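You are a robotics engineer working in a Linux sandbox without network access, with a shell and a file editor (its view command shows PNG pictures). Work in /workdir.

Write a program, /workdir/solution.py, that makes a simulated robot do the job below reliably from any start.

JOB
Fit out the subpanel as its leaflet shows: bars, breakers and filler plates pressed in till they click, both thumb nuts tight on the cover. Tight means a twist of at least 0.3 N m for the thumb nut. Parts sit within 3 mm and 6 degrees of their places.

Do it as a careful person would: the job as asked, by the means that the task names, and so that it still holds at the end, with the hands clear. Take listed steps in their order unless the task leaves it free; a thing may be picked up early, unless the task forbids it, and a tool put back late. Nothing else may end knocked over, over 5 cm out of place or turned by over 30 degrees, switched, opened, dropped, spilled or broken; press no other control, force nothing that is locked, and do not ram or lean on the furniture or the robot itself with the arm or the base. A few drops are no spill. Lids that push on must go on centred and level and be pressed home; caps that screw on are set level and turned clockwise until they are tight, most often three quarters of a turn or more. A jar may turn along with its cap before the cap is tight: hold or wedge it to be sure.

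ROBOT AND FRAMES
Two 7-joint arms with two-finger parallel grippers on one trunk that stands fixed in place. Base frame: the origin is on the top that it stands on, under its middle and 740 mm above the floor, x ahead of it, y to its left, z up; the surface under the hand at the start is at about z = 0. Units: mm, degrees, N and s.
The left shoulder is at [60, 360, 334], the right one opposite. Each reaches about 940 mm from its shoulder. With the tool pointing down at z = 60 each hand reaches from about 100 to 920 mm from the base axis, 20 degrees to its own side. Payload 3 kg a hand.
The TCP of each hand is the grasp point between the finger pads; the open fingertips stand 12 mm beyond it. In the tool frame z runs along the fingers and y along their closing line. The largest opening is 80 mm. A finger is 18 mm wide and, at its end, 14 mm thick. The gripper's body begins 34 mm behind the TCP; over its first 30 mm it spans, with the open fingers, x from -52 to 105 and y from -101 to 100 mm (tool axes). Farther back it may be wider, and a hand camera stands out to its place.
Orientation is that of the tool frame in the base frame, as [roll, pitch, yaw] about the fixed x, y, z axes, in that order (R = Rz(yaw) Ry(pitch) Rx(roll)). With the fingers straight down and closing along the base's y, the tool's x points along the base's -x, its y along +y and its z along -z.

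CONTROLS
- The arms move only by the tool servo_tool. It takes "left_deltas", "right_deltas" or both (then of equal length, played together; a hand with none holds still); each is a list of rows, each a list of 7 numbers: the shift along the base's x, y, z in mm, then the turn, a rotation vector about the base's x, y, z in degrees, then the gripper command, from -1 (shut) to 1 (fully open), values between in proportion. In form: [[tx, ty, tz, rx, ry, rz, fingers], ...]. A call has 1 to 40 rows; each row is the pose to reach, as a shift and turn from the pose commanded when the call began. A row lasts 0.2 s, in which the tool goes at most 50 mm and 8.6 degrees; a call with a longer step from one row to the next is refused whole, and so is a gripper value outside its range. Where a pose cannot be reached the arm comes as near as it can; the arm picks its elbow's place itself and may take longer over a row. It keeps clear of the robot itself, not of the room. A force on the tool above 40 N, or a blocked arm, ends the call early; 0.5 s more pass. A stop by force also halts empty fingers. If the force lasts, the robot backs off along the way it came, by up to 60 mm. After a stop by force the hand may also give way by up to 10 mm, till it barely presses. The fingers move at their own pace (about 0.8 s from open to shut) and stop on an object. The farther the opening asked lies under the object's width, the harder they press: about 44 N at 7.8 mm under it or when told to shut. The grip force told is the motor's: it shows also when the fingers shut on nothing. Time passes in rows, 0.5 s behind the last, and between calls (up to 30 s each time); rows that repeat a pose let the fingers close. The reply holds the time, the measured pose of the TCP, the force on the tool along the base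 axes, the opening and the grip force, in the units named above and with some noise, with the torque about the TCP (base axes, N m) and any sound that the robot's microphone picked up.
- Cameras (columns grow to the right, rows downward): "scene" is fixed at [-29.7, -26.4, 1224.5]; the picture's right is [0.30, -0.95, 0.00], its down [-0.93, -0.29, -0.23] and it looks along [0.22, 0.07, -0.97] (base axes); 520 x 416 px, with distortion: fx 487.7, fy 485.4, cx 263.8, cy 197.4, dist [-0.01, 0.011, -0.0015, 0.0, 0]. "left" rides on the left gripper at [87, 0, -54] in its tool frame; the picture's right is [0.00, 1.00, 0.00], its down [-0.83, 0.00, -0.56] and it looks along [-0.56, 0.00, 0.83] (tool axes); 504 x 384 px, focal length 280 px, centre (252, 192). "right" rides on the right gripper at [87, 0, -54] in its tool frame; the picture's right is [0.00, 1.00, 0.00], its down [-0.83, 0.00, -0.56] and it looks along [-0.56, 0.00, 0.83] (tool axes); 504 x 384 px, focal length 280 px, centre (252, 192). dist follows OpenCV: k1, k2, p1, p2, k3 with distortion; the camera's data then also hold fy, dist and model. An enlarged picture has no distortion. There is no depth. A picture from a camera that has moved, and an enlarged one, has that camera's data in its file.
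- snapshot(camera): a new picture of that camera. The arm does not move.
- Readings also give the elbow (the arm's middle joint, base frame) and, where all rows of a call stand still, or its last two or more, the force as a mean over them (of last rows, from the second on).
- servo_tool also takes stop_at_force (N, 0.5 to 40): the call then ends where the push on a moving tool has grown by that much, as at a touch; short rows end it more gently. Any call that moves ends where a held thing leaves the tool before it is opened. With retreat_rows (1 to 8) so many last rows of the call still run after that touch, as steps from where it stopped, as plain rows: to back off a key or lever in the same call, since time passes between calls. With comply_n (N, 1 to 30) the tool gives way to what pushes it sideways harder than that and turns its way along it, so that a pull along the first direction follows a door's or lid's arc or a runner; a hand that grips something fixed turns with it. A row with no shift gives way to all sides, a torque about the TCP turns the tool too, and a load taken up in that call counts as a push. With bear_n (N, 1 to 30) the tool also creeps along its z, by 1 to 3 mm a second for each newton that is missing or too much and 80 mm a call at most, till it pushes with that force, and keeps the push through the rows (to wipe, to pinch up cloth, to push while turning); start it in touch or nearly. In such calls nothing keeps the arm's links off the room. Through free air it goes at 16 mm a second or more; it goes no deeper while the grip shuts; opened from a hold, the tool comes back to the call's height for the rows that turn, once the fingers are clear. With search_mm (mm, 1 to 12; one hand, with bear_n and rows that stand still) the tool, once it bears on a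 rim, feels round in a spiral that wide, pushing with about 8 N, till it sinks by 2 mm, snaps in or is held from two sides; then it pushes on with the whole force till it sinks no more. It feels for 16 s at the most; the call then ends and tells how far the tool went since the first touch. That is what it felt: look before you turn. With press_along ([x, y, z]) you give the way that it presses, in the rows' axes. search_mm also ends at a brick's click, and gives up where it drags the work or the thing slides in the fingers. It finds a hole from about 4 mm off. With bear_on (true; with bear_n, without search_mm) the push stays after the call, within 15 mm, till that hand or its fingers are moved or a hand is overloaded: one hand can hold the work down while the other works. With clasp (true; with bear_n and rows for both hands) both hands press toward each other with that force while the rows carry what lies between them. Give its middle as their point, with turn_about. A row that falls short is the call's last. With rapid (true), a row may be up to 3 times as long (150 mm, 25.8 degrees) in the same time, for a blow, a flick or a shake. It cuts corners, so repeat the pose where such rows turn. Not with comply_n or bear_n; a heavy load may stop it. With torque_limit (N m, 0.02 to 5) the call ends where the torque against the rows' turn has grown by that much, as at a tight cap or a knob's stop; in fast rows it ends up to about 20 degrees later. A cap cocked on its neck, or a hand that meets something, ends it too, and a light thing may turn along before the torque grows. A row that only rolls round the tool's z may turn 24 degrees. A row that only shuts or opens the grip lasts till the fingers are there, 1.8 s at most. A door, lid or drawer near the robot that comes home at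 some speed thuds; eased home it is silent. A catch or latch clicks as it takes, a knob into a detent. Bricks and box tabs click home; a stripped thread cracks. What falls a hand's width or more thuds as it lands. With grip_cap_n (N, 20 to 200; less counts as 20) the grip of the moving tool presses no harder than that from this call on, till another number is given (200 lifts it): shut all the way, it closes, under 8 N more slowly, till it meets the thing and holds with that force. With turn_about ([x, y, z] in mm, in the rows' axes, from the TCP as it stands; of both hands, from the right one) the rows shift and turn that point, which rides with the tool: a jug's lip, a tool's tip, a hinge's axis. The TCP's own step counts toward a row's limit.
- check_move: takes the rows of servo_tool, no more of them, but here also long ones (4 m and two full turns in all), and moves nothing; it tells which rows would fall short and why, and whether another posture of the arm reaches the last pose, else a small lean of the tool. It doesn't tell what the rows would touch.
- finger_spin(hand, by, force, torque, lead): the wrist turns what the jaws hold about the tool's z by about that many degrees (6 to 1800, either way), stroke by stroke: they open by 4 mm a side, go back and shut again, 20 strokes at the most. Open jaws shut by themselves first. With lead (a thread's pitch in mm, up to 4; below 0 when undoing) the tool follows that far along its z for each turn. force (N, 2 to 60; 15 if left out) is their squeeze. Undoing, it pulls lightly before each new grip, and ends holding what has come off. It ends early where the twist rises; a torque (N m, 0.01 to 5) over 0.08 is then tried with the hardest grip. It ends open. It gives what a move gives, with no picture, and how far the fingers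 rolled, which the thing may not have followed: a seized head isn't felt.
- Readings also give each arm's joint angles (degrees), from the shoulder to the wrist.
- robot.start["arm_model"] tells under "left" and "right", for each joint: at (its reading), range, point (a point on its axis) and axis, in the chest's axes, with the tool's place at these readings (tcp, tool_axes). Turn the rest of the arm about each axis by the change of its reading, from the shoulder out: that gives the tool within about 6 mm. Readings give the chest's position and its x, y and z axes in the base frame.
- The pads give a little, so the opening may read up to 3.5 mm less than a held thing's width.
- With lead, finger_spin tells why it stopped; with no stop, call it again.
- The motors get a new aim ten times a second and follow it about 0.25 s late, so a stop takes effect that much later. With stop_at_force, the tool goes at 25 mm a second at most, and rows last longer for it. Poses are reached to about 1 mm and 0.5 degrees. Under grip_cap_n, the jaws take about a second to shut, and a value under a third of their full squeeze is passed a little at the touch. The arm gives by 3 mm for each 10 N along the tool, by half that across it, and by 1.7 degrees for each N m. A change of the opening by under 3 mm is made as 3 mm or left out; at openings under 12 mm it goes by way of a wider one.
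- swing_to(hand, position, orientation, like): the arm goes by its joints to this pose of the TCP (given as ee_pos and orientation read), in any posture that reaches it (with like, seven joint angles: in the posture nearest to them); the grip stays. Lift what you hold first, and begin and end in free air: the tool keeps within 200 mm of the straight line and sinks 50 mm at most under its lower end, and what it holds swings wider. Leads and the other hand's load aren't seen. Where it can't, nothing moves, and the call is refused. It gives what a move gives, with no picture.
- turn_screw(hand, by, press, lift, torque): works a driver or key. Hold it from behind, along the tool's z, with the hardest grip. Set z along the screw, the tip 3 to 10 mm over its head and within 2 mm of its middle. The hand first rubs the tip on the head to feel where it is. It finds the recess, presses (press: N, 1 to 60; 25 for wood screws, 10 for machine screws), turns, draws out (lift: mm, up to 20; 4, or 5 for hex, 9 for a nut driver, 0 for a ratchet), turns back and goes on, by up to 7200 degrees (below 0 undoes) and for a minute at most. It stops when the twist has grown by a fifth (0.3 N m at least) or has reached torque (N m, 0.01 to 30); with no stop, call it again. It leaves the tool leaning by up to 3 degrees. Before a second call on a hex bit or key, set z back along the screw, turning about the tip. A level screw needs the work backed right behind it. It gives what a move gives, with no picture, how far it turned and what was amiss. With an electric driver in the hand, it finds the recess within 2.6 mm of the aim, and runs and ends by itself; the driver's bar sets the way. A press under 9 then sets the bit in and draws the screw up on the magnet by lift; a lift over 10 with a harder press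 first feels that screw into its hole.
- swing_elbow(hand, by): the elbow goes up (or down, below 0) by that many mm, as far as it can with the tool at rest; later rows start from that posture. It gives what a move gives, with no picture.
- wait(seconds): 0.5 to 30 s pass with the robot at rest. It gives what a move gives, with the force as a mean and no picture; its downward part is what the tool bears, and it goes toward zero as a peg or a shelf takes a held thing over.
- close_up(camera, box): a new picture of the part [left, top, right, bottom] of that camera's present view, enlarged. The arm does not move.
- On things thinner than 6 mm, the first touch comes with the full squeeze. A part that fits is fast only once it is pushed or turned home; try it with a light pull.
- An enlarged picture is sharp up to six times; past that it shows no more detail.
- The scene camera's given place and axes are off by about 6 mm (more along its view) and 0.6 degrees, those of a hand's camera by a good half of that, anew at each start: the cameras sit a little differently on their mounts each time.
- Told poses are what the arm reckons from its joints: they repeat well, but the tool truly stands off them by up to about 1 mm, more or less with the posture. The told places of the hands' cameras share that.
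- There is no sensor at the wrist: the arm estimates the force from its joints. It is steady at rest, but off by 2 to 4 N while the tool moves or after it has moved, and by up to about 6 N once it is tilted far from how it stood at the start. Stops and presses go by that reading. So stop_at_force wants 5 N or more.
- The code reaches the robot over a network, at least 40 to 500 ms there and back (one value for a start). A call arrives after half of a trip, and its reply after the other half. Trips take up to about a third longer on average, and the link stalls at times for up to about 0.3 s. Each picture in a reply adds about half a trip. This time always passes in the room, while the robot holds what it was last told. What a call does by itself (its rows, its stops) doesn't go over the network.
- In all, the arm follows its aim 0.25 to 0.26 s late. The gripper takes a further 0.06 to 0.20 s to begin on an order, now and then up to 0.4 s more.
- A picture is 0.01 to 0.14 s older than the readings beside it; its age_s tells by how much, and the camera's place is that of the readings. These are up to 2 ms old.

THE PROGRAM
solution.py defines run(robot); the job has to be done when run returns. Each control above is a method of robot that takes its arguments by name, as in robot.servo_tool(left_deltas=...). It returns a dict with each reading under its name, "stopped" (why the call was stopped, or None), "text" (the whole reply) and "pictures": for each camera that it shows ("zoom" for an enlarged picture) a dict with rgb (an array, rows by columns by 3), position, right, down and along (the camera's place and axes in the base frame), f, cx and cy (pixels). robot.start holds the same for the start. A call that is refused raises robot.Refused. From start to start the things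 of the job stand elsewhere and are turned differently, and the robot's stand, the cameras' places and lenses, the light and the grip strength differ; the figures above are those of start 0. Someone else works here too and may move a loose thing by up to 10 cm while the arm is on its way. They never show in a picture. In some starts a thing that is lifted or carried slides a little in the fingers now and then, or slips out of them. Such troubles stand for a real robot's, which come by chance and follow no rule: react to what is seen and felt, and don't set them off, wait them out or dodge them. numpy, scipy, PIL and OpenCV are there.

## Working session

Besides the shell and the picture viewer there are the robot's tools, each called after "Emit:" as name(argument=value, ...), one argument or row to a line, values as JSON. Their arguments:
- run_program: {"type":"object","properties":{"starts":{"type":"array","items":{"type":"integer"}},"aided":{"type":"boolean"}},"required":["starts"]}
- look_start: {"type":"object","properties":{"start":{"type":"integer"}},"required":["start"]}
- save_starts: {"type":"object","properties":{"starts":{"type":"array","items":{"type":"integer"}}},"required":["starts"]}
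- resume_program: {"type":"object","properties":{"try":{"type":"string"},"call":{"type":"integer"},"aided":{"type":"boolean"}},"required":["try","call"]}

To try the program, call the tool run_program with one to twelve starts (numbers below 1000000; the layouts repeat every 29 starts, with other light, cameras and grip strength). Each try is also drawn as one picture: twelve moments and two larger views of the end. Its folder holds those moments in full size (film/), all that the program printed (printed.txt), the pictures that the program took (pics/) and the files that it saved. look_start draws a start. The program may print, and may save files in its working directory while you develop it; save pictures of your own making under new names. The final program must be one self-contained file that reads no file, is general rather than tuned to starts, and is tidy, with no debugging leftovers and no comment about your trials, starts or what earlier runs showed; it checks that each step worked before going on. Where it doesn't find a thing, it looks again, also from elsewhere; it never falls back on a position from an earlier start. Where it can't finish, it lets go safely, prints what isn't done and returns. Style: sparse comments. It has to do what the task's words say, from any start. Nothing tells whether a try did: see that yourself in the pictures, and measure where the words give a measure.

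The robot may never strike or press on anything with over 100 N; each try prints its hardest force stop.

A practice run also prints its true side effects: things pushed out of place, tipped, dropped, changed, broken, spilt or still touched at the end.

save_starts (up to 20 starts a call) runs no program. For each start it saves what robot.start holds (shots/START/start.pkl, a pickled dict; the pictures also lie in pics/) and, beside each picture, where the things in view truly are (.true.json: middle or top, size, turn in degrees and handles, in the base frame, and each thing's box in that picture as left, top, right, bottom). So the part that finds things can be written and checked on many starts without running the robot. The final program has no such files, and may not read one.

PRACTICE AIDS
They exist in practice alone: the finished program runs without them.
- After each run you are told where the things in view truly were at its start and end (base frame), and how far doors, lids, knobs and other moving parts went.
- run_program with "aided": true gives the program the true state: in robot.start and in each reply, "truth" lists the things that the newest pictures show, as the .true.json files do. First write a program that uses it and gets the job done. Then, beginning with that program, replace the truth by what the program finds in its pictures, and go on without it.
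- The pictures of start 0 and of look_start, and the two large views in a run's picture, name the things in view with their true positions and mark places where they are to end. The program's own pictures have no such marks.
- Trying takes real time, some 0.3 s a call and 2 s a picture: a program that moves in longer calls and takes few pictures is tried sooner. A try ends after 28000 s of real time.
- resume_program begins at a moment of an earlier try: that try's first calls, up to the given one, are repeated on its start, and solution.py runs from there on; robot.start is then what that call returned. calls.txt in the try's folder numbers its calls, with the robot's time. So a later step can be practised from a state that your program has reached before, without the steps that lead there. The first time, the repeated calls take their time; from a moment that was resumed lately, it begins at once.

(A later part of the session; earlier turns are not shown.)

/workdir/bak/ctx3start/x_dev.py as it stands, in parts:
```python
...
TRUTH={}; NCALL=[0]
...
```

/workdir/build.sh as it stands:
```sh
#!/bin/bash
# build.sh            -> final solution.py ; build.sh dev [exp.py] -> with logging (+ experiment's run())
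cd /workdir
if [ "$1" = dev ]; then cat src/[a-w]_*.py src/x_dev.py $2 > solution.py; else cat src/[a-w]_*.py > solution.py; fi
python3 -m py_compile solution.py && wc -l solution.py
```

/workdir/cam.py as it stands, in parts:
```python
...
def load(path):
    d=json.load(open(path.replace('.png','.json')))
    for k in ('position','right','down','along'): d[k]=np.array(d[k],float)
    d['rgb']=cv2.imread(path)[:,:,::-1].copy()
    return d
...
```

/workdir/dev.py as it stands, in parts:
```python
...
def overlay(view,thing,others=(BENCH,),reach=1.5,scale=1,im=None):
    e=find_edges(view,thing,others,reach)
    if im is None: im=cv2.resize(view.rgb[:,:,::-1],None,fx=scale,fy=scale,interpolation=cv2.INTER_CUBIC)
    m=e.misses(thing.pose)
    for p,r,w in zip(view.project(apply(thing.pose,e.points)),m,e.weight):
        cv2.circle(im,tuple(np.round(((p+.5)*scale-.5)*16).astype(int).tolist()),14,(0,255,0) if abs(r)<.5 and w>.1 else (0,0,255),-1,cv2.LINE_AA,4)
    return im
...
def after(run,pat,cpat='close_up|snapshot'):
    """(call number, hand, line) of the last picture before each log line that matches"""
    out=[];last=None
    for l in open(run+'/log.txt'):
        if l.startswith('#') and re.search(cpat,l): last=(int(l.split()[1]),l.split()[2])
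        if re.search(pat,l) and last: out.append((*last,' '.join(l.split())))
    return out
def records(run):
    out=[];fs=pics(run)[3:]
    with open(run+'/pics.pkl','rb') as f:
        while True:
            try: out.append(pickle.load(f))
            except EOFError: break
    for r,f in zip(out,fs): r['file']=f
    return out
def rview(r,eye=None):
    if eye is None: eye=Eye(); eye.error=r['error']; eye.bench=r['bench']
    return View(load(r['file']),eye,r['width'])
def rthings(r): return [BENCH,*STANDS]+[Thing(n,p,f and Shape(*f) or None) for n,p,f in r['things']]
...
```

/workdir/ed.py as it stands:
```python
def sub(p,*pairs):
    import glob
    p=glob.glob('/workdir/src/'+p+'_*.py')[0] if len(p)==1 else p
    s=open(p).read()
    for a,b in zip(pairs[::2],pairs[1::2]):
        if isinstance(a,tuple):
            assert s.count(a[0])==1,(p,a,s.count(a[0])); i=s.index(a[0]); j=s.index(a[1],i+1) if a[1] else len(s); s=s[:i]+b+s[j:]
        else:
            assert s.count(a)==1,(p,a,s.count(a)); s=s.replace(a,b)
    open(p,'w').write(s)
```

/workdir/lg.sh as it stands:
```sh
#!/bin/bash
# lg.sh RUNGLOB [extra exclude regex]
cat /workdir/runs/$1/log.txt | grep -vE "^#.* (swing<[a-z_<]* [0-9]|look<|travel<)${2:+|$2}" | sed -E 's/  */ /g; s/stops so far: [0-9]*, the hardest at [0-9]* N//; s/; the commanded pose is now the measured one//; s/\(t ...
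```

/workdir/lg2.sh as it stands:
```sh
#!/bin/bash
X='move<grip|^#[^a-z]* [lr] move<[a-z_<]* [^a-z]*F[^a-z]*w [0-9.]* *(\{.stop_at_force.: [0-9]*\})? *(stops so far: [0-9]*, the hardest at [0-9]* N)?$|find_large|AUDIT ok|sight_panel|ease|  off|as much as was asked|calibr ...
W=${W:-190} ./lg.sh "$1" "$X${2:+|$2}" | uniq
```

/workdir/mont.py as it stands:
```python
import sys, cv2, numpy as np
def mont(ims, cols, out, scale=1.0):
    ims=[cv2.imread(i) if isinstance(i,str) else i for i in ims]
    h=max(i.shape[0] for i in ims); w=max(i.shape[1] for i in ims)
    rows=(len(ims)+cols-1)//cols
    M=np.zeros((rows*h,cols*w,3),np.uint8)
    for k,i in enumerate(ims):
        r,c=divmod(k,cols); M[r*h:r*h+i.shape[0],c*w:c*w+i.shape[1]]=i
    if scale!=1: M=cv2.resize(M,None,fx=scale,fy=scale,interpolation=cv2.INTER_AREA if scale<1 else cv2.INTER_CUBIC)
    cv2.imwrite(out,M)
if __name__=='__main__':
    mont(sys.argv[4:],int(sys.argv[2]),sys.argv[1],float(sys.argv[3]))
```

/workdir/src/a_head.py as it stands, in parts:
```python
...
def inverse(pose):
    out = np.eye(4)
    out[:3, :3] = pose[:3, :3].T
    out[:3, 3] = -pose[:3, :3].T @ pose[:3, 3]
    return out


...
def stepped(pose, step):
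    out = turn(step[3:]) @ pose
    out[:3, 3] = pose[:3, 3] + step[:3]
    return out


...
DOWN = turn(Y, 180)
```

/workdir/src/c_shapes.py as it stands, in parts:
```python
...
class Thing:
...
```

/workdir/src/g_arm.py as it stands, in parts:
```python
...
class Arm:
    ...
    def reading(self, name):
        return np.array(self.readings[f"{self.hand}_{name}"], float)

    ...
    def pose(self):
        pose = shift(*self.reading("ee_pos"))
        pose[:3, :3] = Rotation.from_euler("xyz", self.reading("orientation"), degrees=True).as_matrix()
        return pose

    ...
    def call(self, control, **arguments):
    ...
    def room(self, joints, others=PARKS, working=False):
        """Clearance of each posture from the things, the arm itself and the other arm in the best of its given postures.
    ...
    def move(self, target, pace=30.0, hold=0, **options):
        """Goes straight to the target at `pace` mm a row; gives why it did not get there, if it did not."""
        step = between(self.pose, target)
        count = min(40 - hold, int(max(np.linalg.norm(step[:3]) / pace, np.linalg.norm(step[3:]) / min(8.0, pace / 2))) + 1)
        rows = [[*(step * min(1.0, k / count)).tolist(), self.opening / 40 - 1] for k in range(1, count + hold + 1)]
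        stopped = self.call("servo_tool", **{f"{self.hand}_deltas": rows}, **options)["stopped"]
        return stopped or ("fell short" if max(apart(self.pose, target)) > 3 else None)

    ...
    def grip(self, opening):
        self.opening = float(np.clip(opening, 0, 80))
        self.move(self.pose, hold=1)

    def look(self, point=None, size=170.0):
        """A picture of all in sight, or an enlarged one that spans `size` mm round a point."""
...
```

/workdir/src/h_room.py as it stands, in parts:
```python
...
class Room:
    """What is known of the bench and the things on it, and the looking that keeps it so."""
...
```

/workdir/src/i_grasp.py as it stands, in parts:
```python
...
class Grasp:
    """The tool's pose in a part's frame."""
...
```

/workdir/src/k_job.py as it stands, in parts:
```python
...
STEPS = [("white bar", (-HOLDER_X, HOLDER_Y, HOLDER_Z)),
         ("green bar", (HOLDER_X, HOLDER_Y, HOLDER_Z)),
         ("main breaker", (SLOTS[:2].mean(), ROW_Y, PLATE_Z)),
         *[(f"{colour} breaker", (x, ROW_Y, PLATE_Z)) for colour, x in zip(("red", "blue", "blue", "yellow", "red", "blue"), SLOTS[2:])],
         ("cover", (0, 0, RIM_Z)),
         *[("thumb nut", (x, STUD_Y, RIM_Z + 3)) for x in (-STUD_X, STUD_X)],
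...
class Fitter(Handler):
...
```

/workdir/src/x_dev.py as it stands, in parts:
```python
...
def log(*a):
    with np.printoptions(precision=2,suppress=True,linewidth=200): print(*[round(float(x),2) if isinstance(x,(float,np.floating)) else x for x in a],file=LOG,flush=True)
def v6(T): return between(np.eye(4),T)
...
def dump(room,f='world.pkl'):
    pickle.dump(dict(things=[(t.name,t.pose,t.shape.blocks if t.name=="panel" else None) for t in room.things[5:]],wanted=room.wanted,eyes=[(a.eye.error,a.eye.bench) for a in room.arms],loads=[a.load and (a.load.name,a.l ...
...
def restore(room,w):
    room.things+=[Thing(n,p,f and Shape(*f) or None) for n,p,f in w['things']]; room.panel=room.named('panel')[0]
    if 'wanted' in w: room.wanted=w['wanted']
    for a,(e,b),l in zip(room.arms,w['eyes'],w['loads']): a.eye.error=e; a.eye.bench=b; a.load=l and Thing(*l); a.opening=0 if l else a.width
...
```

```bash
cd /workdir && W=420 ./lg2.sh '021_start13' 'move<feel<pick|locate|set_down|take_stock' | grep -A100 'seat thumb' | grep -vE '^>> pick thumb|gauge.*\[[^]]* 1[56]\.' | head -70; python3 - <<'E'
from dev import *
run='/workdir/runs/021_start13'; R={r['n']:r for r in records(run)}; ims=[]
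for n,h,l in [a for a in after(run,r'gauge .* (0\.0|0\.6.?) ')][:4]:
    r=R[n]; v=rview(r); t=Thing(r['load'][0],v.fingers.pose@r['load'][1]); ims.append(overlay(v,t,rthings(r)))
cv2.imwrite('tmp/a.png',np.vstack([np.hstack(ims[:2]),np.hstack(ims[2:])]))
E
```

```text
>> seat thumb nut right 1.72 [-0.5 -0.87 0. ]
# 347 r move<feel<seat 610.6 [303.7 152. 155.4] F [-0.2 -0.6 0.7] w 25.6 {'stop_at_force': 10.0}
# 348 r move<feel<seat 613.5 [303.7 150.5 107.6] F [-2. -1. -1.] w 25.6 {'stop_at_force': 10.0}
 touch [0.23 0.36 17. -0.13 0.1 -0.05]
# 353 r move<screw_on<seat 622.1 [304.2 151.2 92.6] F [-1.3 -1.2 1.3] w 25.6 {'bear_n': 5, 'turn_about': [0.47793187035375695, 0.03090543595888562, -7.358764544417511]}
 turned [0.43 -0.04 11.8 -0.24 0.05 -59.85] [64.4 25.1 0. 123.6 0.3 31.3 64.1]
# 354 r move<screw_on<seat 624.3 [304.6 151.6 86.3] F [-1.8 -0.5 0.6] w 25.6 {'bear_n': 5, 'turn_about': [0.2671698810935368, -0.4231994284176608, -7.357330503468717]}
 turned [0.83 0.36 5.5 -0.21 0.07 -120.35] [75.6 26.4 -10.7 123.4 9.4 30.8 118.3]
# 356 r screw_on<seat<g 687.2 [305.1 149.9 84.8] F [-2.6 0.1 1.2] w 40.8 {'by': 1800, 'force': 20, 'torque': 0.45, 'lead': 1.0} fingers rolled: 910.0 strokes: 6
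 spun [1.33 -1.34 4. -0.54 -0.63 -130.85] [92.9 29.7 -27.5 122.4 24.1 33.7 118.9] [-0.14 -0.11 0.03]
[{'name': 'thumb nut', 'centre': [305.0, 151.0, 75.0], 'size': [27.0, 27.0, 18.0], 'yaw': 94.0, 'tilt': 0, 'foot_top_z': [66.0, 84.0]}, {'name': 'thumb nut', 'centre': [453.0, 138.0, 9.0], 'size': [27.0, 27.0, 18.0], 'yaw': -16.0, 'tilt': 0, 'foot_top_z': [0.0, 18.0]}]
# 358 r screw_on<seat<g 752.1 [306.7 149.9 83.7] F [-1.8 -0.7 0.2] w 40.0 {'by': 1800, 'force': 20, 'torque': 0.45, 'lead': 1.0} fingers rolled: 900.0 strokes: 6
 spun [2.93 -1.34 2.9 -0.71 0.14 -130.65] [91. 29.4 -25.9 122.5 23.8 33.1 118.5] [-0.07 -0.12 -0.16]
[{'name': 'thumb nut', 'centre': [305.0, 151.0, 74.0], 'size': [27.0, 27.0, 18.0], 'yaw': -82.0, 'tilt': 0, 'foot_top_z': [65.0, 83.0]}, {'name': 'thumb nut', 'centre': [453.0, 138.0, 9.0], 'size': [27.0, 27.0, 18.0], 'yaw': -16.0, 'tilt': 0, 'foot_top_z': [0.0, 18.0]}]
# 360 r screw_on<seat<g 789.0 [304.9 150.7 83. ] F [-2.2 -0.9 0.4] w 40.6 {'by': 1800, 'force': 20, 'torque': 0.45, 'lead': 1.0} fingers rolled: 184.0 strokes: 4 stopped: the twist at the wrist rose to the torque asked for
 spun [1.13 -0.54 2.2 0.03 -0.08 43.05] [52.1 27. 11.8 123.3 -10.4 30.8 -31.5] [0.03 -0.1 -0.25]
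[{'name': 'thumb nut', 'centre': [305.0, 151.0, 74.0], 'size': [27.0, 27.0, 18.0], 'yaw': -89.0, 'tilt': 0, 'foot_top_z': [65.0, 83.0]}, {'name': 'thumb nut', 'centre': [453.0, 138.0, 9.0], 'size': [27.0, 27.0, 18.0], 'yaw': -16.0, 'tilt': 0, 'foot_top_z': [0.0, 18.0]}]
>> put_in thumb nut call 363 t 793.0
 gauge 0.1s False 0.0 0.0 [0. 0. 20.5] [-0. -0. -1.]
SETBACK 379 the thumb nut was missed
 gauge 0.2s False 0.0 0.0 [0.8 0. 17.92] [-0.26 0. -0.97]
SETBACK 397 the thumb nut was missed
 gauge 0.2s False 0.0 0.0 [-0. 0. 17.92] [-0.22 -0.13 -0.97]
SETBACK 418 the thumb nut was missed
 gauge 0.1s False 0.0 0.0 [0.8 0. 17.92] [-0.26 0. -0.97]
SETBACK 439 the thumb nut was missed
 gauge 0.2s False 0.0 0.0 [0.8 0. 17.92] [-0.26 0. -0.97]
SETBACK 458 the thumb nut was missed
 gauge 0.2s True 0.0 1.0 [-1.84 -1.54 18.05] [-0.42 -0.24 -0.87]
 gauge 0.1s True 0.93 0.93 [-1. -1.01 18.18] [-0.41 -0.24 -0.88]
 gauge 0.0s True 1.0 1.0 [-1.08 -1.01 18.19] [-0.42 -0.24 -0.88]
 gauge 0.0s True 0.81 0.81 [-2.21 -1.7 18.13] [-0.45 -0.26 -0.86]
 gauge 0.0s True 0.97 0.97 [-1.57 -1.29 18.07] [-0.42 -0.24 -0.88]
SETBACK 504 the thumb nut was missed
 gauge 0.2s True 0.0 1.0 [-0.25 0.19 14.72] [0. -0. -1.]
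 gauge 0.0s True 1.0 1.0 [-0.24 0.05 14.8 ] [0. -0. -1.]
>> seat thumb nut left 2.24 [-0.5 0.86 0. ]
 gauge 0.1s True 0.91 0.91 [-0.37 0.23 14.69] [0. -0.01 -1. ]
# 531 l move<feel<seat 1107.0 [306.4 -149.9 154.4] F [1.4 0.7 2.2] w 26.0 {'stop_at_force': 10.0}
# 532 l move<feel<seat 1109.8 [306.9 -150.6 106.2] F [2. 1.3 3.6] w 26.0 {'stop_at_force': 10.0}
 gauge 0.1s True 0.99 0.99 [-0.27 0.03 14.82] [0. -0. -1.]
 touch [-0.41 0.01 17.27 0.28 0.05 0.06]
 gauge 0.1s True 0.99 0.99 [-0.26 0.04 14.82] [0. -0. -1.]
# 537 l move<screw_on<seat 1117.7 [306. -150.7 92.4] F [1.1 2.4 2.1] w 26.0 {'bear_n': 5, 'turn_about': [-0.26888342252203756, 0.056978074511192744, -5.819584747817714]}
 turned [-0.51 -0.29 12.97 -0.14 -0.1 -60.33] [41.7 27.3 21.9 122.9 -18.2 33.1 -43.4]
# 538 l move<screw_on<seat 1119.9 [305.4 -150.3 86.5] F [1. 2.3 1.3] w 25.8 {'bear_n': 5, 'turn_about': [-0.1037096068355936, 0.2268189554012281, -5.820730960269117]}
 turned [-1.11 0.11 7.07 0.07 -0.04 -120.33] [30.9 30.9 32.4 122.1 -29.7 34.8 -95.6]
 gauge 0.1s True 1.0 1.0 [-0.47 0.38 14.61] [0. -0. -1.]
# 540 l screw_on<seat<g 1185.8 [305.6 -150.6 82.9] F [0.7 2.3 2.9] w 40.8 {'by': 1800, 'force': 20, 'torque': 0.45, 'lead': 1.0} fingers rolled: 1010.0 strokes: 7
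 spun [-0.91 -0.19 3.47 -0.32 -0.7 129.36] [9.8 44.6 54.9 119.6 -54.7 45.5 -190.9] [-0.44 0.07 0.08]
[{'name': 'thumb nut', 'centre': [305.0, 151.0, 74.0], 'size': [27.0, 27.0, 18.0], 'yaw': -89.0, 'tilt': 0, 'foot_top_z': [65.0, 83.0]}, {'name': 'thumb nut', 'centre': [305.0, -151.0, 75.0], 'size': [27.0, 27.0, 18.0], 'yaw': 116.0, 'tilt': 0, 'foot_top_z': [66.0, 84.0]}]
# 542 l screw_on<seat<g 1246.5 [305.2 -150.4 81.4] F [1.2 1.2 1.8] w 40.2 {'by': 1800, 'force': 20, 'torque': 0.45, 'lead': 1.0} fingers rolled: 599.0 strokes: 6
 spun [-1.31 0.01 1.97 0.17 0.19 -107.73] [25.8 33.9 37.6 121.2 -35.6 36.7 -79.2] [-0.34 -0.04 0.02]
[{'name': 'thumb nut', 'centre': [305.0, 151.0, 74.0], 'size': [27.0, 27.0, 18.0], 'yaw': -89.0, 'tilt': 0, 'foot_top_z': [65.0, 83.0]}, {'name': 'thumb nut', 'centre': [305.0, -151.0, 74.0], 'size': [27.0, 27.0, 18.0], 'yaw': -67.0, 'tilt': 0, 'foot_top_z': [65.0, 83.0]}]
# 544 l screw_on<seat<g 1301.5 [305.3 -150.5 83. ] F [0.2 3.3 1.4] w 40.4 {'by': 1800, 'force': 20, 'torque': 0.45, 'lead': 1.0} fingers rolled: 388.0 strokes: 7 stopped: the twist at the wrist rose to the torque asked for
 spun [-1.21 -0.09 3.57 -0.07 -0.67 34.57] [51.4 27. 12.4 123.4 -11.6 30.5 47.2] [-0.59 0.04 -0.06]
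[{'name': 'thumb nut', 'centre': [305.0, 151.0, 74.0], 'size': [27.0, 27.0, 18.0], 'yaw': -89.0, 'tilt': 0, 'foot_top_z': [65.0, 83.0]}, {'name': 'thumb nut', 'centre': [305.0, -151.0, 74.0], 'size': [27.0, 27.0, 18.0], 'yaw': -70.0, 'tilt': 0, 'foot_top_z': [65.0, 83.0]}]
>> put_in filler plate call 547 t 1305.5
>> pick filler plate [60.82 -150.93 11. ] left 2.62 28 [0. 0. 23.] [-0. -0. -1.]
 gauge 0.1s False 0.0 0.0 [0. 0. 23.] [-0. -0. -1.]
SETBACK 558 the filler plate was missed
>> pick filler plate [61.53 -152.27 11. ] left 3.5 10 [0. 0. 23.] [-0. -0. -1.]
 gauge 0.0s True 0.94 0.94 [-0. 0.01 22.62] [0. -0.01 -1. ]
 gauge 0.0s True 0.89 0.89 [-0.21 -1.38 23.99] [-0. -0. -1.]
>> seat filler plate left 0.43 [-1. -0. 0.]
 gauge 0.1s True 0.83 0.83 [-0.18 -0.9 23.54] [-0. -0.02 -1. ]
# 579 l move<feel<seat 1361.7 [353.3 -91.8 154.8] F [0.8 2.2 1.3] w 9.0 {'stop_at_force': 10.0}
# 580 l move<feel<seat 1364.9 [352.6 -90.9 97.6] F [1. 1.6 2.4] w 9.0 {'stop_at_force': 10.0}
 gauge 0.7s True 0.7 0.81 [-0.18 2.11 19.53] [-0. -0.43 -0.91]
SETBACK 582 the filler plate has slid in the fingers
```

View /workdir/tmp/a.png

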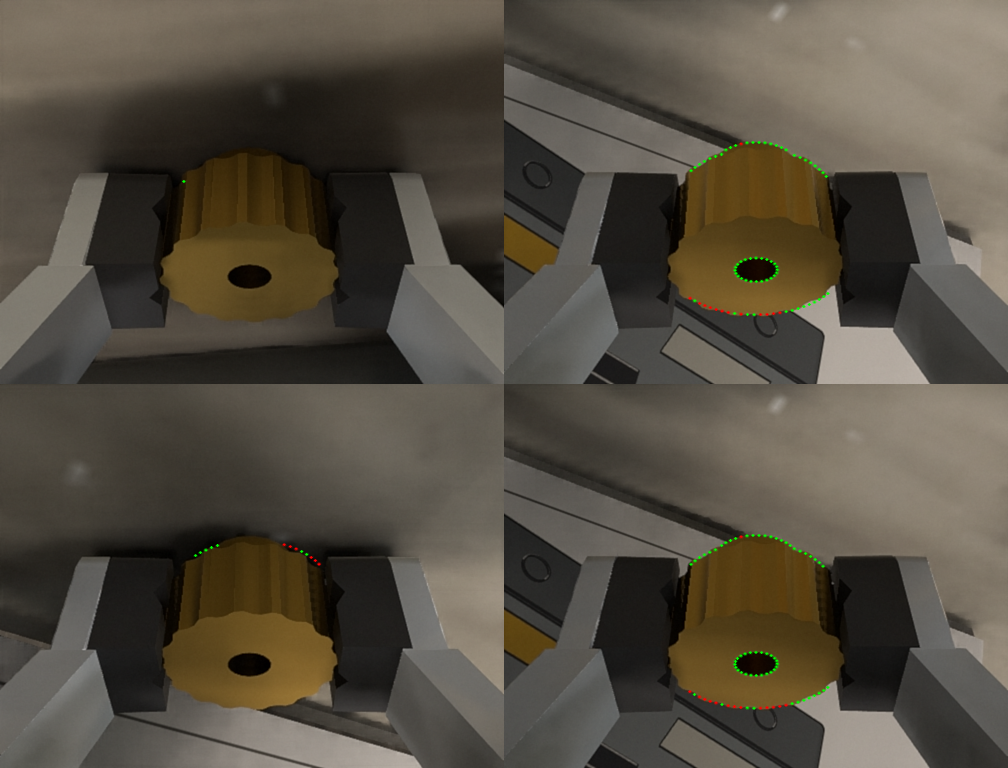

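```bash
cd /workdir
export OMP_NUM_THREADS=1; python3 - <<'E'
from dev import *
run='/workdir/runs/021_start13'; R={r['n']:r for r in records(run)}; ims=[]
A=after(run,r'gauge ')
for n,h,l in A[-4:]+A[2:4]:
    r=R[n]; v=rview(r); t=Thing(r['load'][0],v.fingers.pose@r['load'][1]); ims.append(overlay(v,t,[u for u in rthings(r) if u.name!=t.name]))
cv2.imwrite('tmp/a.png',np.vstack([np.hstack(ims[:3]),np.hstack(ims[3:])]))
E
```

```text
(no output)
```

View /workdir/tmp/a.png

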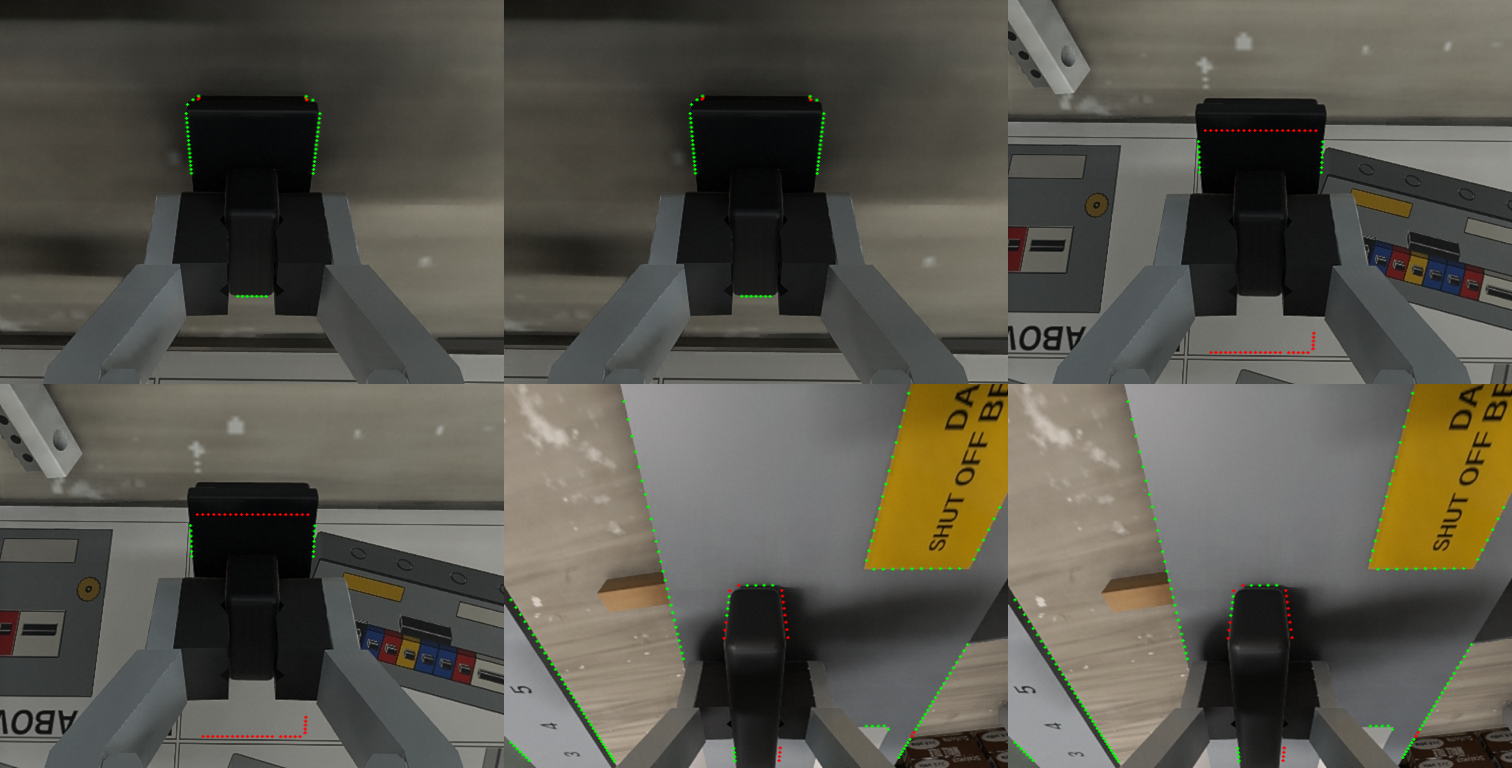

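```bash
cd /workdir && grep -E '^# (39|40|41|35[0-4]|53[4-5]) ' runs/021_start13/log.txt | cut -c1-330; ls runs/021_start13; grep -c . runs/021_start13/calls.txt; sed -n 350,357p runs/021_start13/calls.txt | cut -c1-200
```

```text
# 39 r move<feel<seat 61.3 [304.    0.7 106.9] F [-0.5 -0.5 -2.5] w 14.0 {'stop_at_force': 15}
# 40 r move<feel<lay_on 68.2 [304.    0.2  79.5] F [-1.7  0.8 -0.2] w 14.0 {'stop_at_force': 7} stopped in row 31 (right hand): the force on the tool changed by as much as was asked; the commanded pose now lies on the row's line, as far along as the tool got
# 41 r move<grip<release 69.4 [304.    0.2  79.6] F [-1.4  0.6  2. ] w 22.0 
# 350 r move<feel<seat 615.3 [304.2 151.6 103.1] F [-2.6 -1.7  0.2] w 25.6 {'stop_at_force': 15}
# 351 r move<feel<screw_on 619.6 [304.  151.6  97.8] F [-1.9 -0.5  0.9] w 25.6 {'stop_at_force': 6} stopped in row 19 (right hand): the force on the tool changed by as much as was asked; the commanded pose now lies on the row's line, as far along as the tool got
# 352 r look<gauge<gauge close_up
# 353 r move<screw_on<seat 622.1 [304.2 151.2  92.6] F [-1.3 -1.2  1.3] w 25.6 {'bear_n': 5, 'turn_about': [0.47793187035375695, 0.03090543595888562, -7.358764544417511]}
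# 354 r move<screw_on<seat 624.3 [304.6 151.6  86.3] F [-1.8 -0.5  0.6] w 25.6 {'bear_n': 5, 'turn_about': [0.2671698810935368, -0.4231994284176608, -7.357330503468717]}
# 534 l move<feel<seat 1111.7 [ 306.3 -150.4  101.8] F [0.7 0.6 2.2] w 26.0 {'stop_at_force': 15}
# 535 l move<feel<screw_on 1115.2 [ 306.1 -150.4   96.7] F [1.  0.4 4.1] w 26.0 {'stop_at_force': 6} stopped in row 15 (left hand): the force on the tool changed by as much as was asked; the commanded pose now lies on the row's line, as far along as the tool got
calls.txt
film
film.png
log.txt
pics
pics.pkl
printed.txt
solution.py
w106.pkl
w117.pkl
w129.pkl
w139.pkl
w151.pkl
w162.pkl
w174.pkl
w185.pkl
w209.pkl
w233.pkl
w246.pkl
w257.pkl
w275.pkl
w290.pkl
w308.pkl
w31.pkl
w323.pkl
w341.pkl
w363.pkl
w379.pkl
w397.pkl
w418.pkl
w42.pkl
w439.pkl
w458.pkl
w477.pkl
w490.pkl
w504.pkl
w523.pkl
w54.pkl
w547.pkl
w558.pkl
w573.pkl
w582.pkl
w595.pkl
w606.pkl
w618.pkl
w629.pkl
w645.pkl
w653.pkl
w666.pkl
w678.pkl
w701.pkl
w71.pkl
w93.pkl
706
350 615.3 s servo_tool
351 619.6 s servo_tool
352 619.8 s close_up
353 622.1 s servo_tool
354 624.3 s servo_tool
355 624.4 s close_up
356 687.2 s finger_spin
357 687.4 s close_up
```

```bash
cd /workdir && cat > tmp/e10.py <<'E'
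def run(robot):
    s=Fitter(robot,[]); a=s.right
    def st(tag):
        r=a.call('wait',seconds=1); a.look(a.pose[:3,3],80)
        log('T',tag,round(v6(a.pose@DOWN)[5],1),a.reading('wrist_torque')[2],a.width,[t['yaw'] for t in TRUTH['last'] if 'nut' in t['name']][:1])
    a.opening=a.width; st('open'); a.grip(0); st('shut')
    for k in range(12):
        a.move(stepped(a.pose,np.r_[0,0,0,-(1 if k<6 else 6)*Z]),4); st(k)
    a.grip(40); st('open')
    r=a.call('finger_spin',hand='right',by=360,force=20,torque=0.45,lead=1.0); st('spun')
    r=a.call('finger_spin',hand='right',by=360,force=20,torque=0.8,lead=1.0); st('spun')
    r=a.call('finger_spin',hand='right',by=360,force=20,torque=2,lead=1.0); st('spun')
E
./build.sh dev tmp/e10.py
```

```text
1792 solution.py
```

Emit:
resume_program(
  try="021_start13",
  call=361,
  aided=true,
)

```text
start 13: the program crashed; ended at 791 s after 1 calls; force stops 0; side effects: none; picture: runs/022_start13/film.png
truly, at the start (base frame, mm): subpanel cover middle [331.0, 298.0, 29.0], turned -14.0 degrees; white neutral bar middle [500.0, -41.0, 7.0], turned 15.0 degrees; green ground bar middle [240.0, -279.0, 7.0], turned -66.0 degrees; white main breaker middle [527.0, -438.0, 25.0], turned -52.0 degrees; red breaker middle [508.0, -146.0, 12.0], turned 27.0 degrees; blue breaker middle [173.0, -469.0, 12.0], turned -128.0 degrees; blue breaker middle [400.0, -458.0, 12.0], turned -118.0 degrees; yellow breaker middle [359.0, -220.0, 12.0], turned -46.0 degrees; red breaker middle [355.0, -329.0, 12.0], turned -36.0 degrees; blue breaker middle [584.0, -269.0, 12.0], turned -112.0 degrees; filler plate middle [61.0, -152.0, 11.0], turned 112.0 degrees; filler plate middle [131.0, -50.0, 11.0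], turned -135.0 degrees; thumb nut middle [476.0, 48.0, 9.0], turned -98.0 degrees; thumb nut middle [453.0, 138.0, 9.0], turned -16.0 degrees; subpanel leaflet middle [670.0, 31.0, 133.0], turned -90.0 degrees; manifold leaflet middle [886.0, 30.0, 133.0], turned 90.0 degrees
truly, at the end (base frame, mm): subpanel cover middle [325.0, 1.0, 75.0], turned -90.0 degrees; white neutral bar middle [500.0, -41.0, 7.0], turned 15.0 degrees; green ground bar middle [240.0, -279.0, 7.0], turned -66.0 degrees; white main breaker middle [527.0, -438.0, 25.0], turned -52.0 degrees; red breaker middle [508.0, -146.0, 12.0], turned 27.0 degrees; yellow breaker middle [359.0, -220.0, 12.0], turned -46.0 degrees; red breaker middle [355.0, -329.0, 12.0], turned -36.0 degrees; blue breaker middle [584.0, -269.0, 12.0], turned -112.0 degrees; filler plate middle [61.0, -152.0, 11.0], turned 112.0 degrees; filler plate middle [131.0, -50.0, 11.0], turned -135.0 degrees; thumb nut middle [305.0, 151.0, 74.0], turned -89.0 degrees; cover rest middle [407.0, 312.0, 9.0], turned -95.0 degrees; subpanel leaflet middle [670.0, 31.0, 133.0], turned -90.0 degrees
Traceback (most recent call last):
  File "solution.py", line 1786, in run
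    a.opening=a.width; st('open'); a.grip(0); st('shut')
                       ~~^^^^^^^^
  File "solution.py", line 1784, in st
    r=a.call('wait',seconds=1); a.look(a.pose[:3,3],80)
                                ~~~~~~^^^^^^^^^^^^^^^^^
  File "solution.py", line 964, in look
    lens = self.robot.start["pictures"][self.hand]
           ~~~~~~~~~~~~~~~~~~~~~~~~~~~~^^^^^^^^^^^
KeyError: 'right'
```

```bash
cd /workdir && grep -hE '^T|heard|rolled|stopped' runs/022*/log.txt | cut -c1-250
```

```text
(no output)
```

```bash
cd /workdir && cat >> src/x_dev.py <<'E'
_init=Room.__init__
def init(s,robot,*a):
    if robot.start['t']>0:
        s0=pickle.load(open('/workdir/shots/0/start.pkl','rb')); robot.start['pictures']=s0['pictures']; robot.start.setdefault('arm_model',s0['arm_model'])
    _init(s,robot,*a)
Room.__init__=init
def resume(run,n):
    NCALL[0]=n; w=pickle.load(open(f'/workdir/runs/{run}/w{n}.pkl','rb'))
    Room.get_bearings=lambda s:restore(s,w); del STEPS[:14-sum(w['wanted'].values())]
E
python3 - <<'E'
from ed import sub
sub('x',"loads=[a.load and (a.load.name,a.load.pose) for","loads=[a.load and (a.load.name,a.load.pose,a.grasp.width) for","a.load=l and Thing(*l);","a.load=l and Thing(*l[:2]); a.grasp=l and Grasp(inverse(l[1]),l[2]);",
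"wanted=room.wanted,","wanted=room.wanted,doubts=room.doubts,","room.wanted=w['wanted']","room.wanted=w['wanted']; room.doubts=w.get('doubts',[])","else 0; dump(s)","else 0; dump(s); dump(s,f'w{NCALL[0]}.pkl')")
E
./build.sh dev tmp/e10.py
```

```text
1801 solution.py
```

Emit:
resume_program(
  try="021_start13",
  call=361,
  aided=true,
)

```text
start 13: the program ran to its end; ended at 946 s after 53 calls; force stops 0; side effects: none; picture: runs/023_start13/film.png
truly, at the start (base frame, mm): subpanel cover middle [331.0, 298.0, 29.0], turned -14.0 degrees; white neutral bar middle [500.0, -41.0, 7.0], turned 15.0 degrees; green ground bar middle [240.0, -279.0, 7.0], turned -66.0 degrees; white main breaker middle [527.0, -438.0, 25.0], turned -52.0 degrees; red breaker middle [508.0, -146.0, 12.0], turned 27.0 degrees; blue breaker middle [173.0, -469.0, 12.0], turned -128.0 degrees; blue breaker middle [400.0, -458.0, 12.0], turned -118.0 degrees; yellow breaker middle [359.0, -220.0, 12.0], turned -46.0 degrees; red breaker middle [355.0, -329.0, 12.0], turned -36.0 degrees; blue breaker middle [584.0, -269.0, 12.0], turned -112.0 degrees; filler plate middle [61.0, -152.0, 11.0], turned 112.0 degrees; filler plate middle [131.0, -50.0, 11.0], turned -135.0 degrees; thumb nut middle [476.0, 48.0, 9.0], turned -98.0 degrees; thumb nut middle [453.0, 138.0, 9.0], turned -16.0 degrees; subpanel leaflet middle [670.0, 31.0, 133.0], turned -90.0 degrees; manifold leaflet middle [886.0, 30.0, 133.0], turned 90.0 degrees
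truly, at the end (base frame, mm): subpanel cover middle [325.0, 1.0, 75.0], turned -90.0 degrees; white neutral bar middle [500.0, -41.0, 7.0], turned 15.0 degrees; green ground bar middle [240.0, -279.0, 7.0], turned -66.0 degrees; white main breaker middle [527.0, -438.0, 25.0], turned -52.0 degrees; blue breaker middle [173.0, -469.0, 12.0], turned -128.0 degrees; yellow breaker middle [359.0, -220.0, 12.0], turned -46.0 degrees; red breaker middle [355.0, -329.0, 12.0], turned -36.0 degrees; blue breaker middle [584.0, -269.0, 12.0], turned -112.0 degrees; filler plate middle [61.0, -152.0, 11.0], turned 112.0 degrees; filler plate middle [131.0, -50.0, 11.0], turned -135.0 degrees; thumb nut middle [305.0, 151.0, 74.0], turned -93.0 degrees; cover rest middle [407.0, 312.0, 9.0], turned -95.0 degrees; subpanel leaflet middle [670.0, 31.0, 133.0], turned -90.0 degrees
```

```bash
cd /workdir && grep -hE '^T|heard|rolled|stopped' runs/023*/log.txt | cut -c1-250
```

```text
T open 103.0 -0.25 40.6 [-89.0]
T shut 103.3 0.04 25.6 [-89.0]
T 0 102.5 -0.13 25.6 [-89.0]
T 1 101.4 -0.09 25.6 [-90.0]
T 2 100.2 -0.09 25.6 [-91.0]
T 3 99.4 -0.09 25.6 [-91.0]
T 4 98.3 -0.04 25.6 [-92.0]
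T 5 97.5 -0.16 25.6 [-92.0]
T 6 91.2 -0.24 26.0 [-93.0]
T 7 85.1 -0.17 26.0 [-93.0]
T 8 79.0 -0.39 25.8 [-93.0]
T 9 73.1 -0.05 25.6 [-93.0]
T 10 67.3 0.22 25.6 [-94.0]
T 11 61.2 0.15 26.0 [-95.0]
T open 61.1 -0.18 40.0 [-95.0]
# 45 r run<<module><_run_code 865.1 [304.8 150.9  83.2] F [-1.7 -0.4  0.9] w 41.2 {'by': 360, 'force': 20, 'torque': 0.45, 'lead': 1.0} fingers rolled: 360.0 strokes: 4
T spun 61.3 -0.15 41.2 [-95.0]
# 48 r run<<module><_run_code 905.9 [304.7 150.8  83.1] F [-1.7 -0.3  1.3] w 41.2 {'by': 360, 'force': 20, 'torque': 0.8, 'lead': 1.0} fingers rolled: 320.0 strokes: 5 stopped: it turns too hard, or the strokes slip, at about 0.73 N m
T spun 83.2 -0.12 41.2 [-96.0]
# 51 r run<<module><_run_code 944.4 [304.7 150.9  83.1] F [-2.   0.4  1.9] w 41.2 {'by': 360, 'force': 20, 'torque': 2, 'lead': 1.0} fingers rolled: 134.0 strokes: 5 stopped: it turns too hard, or the strokes slip, at about 0.86 N m
T spun 90.4 -0.14 41.2 [-93.0]
```

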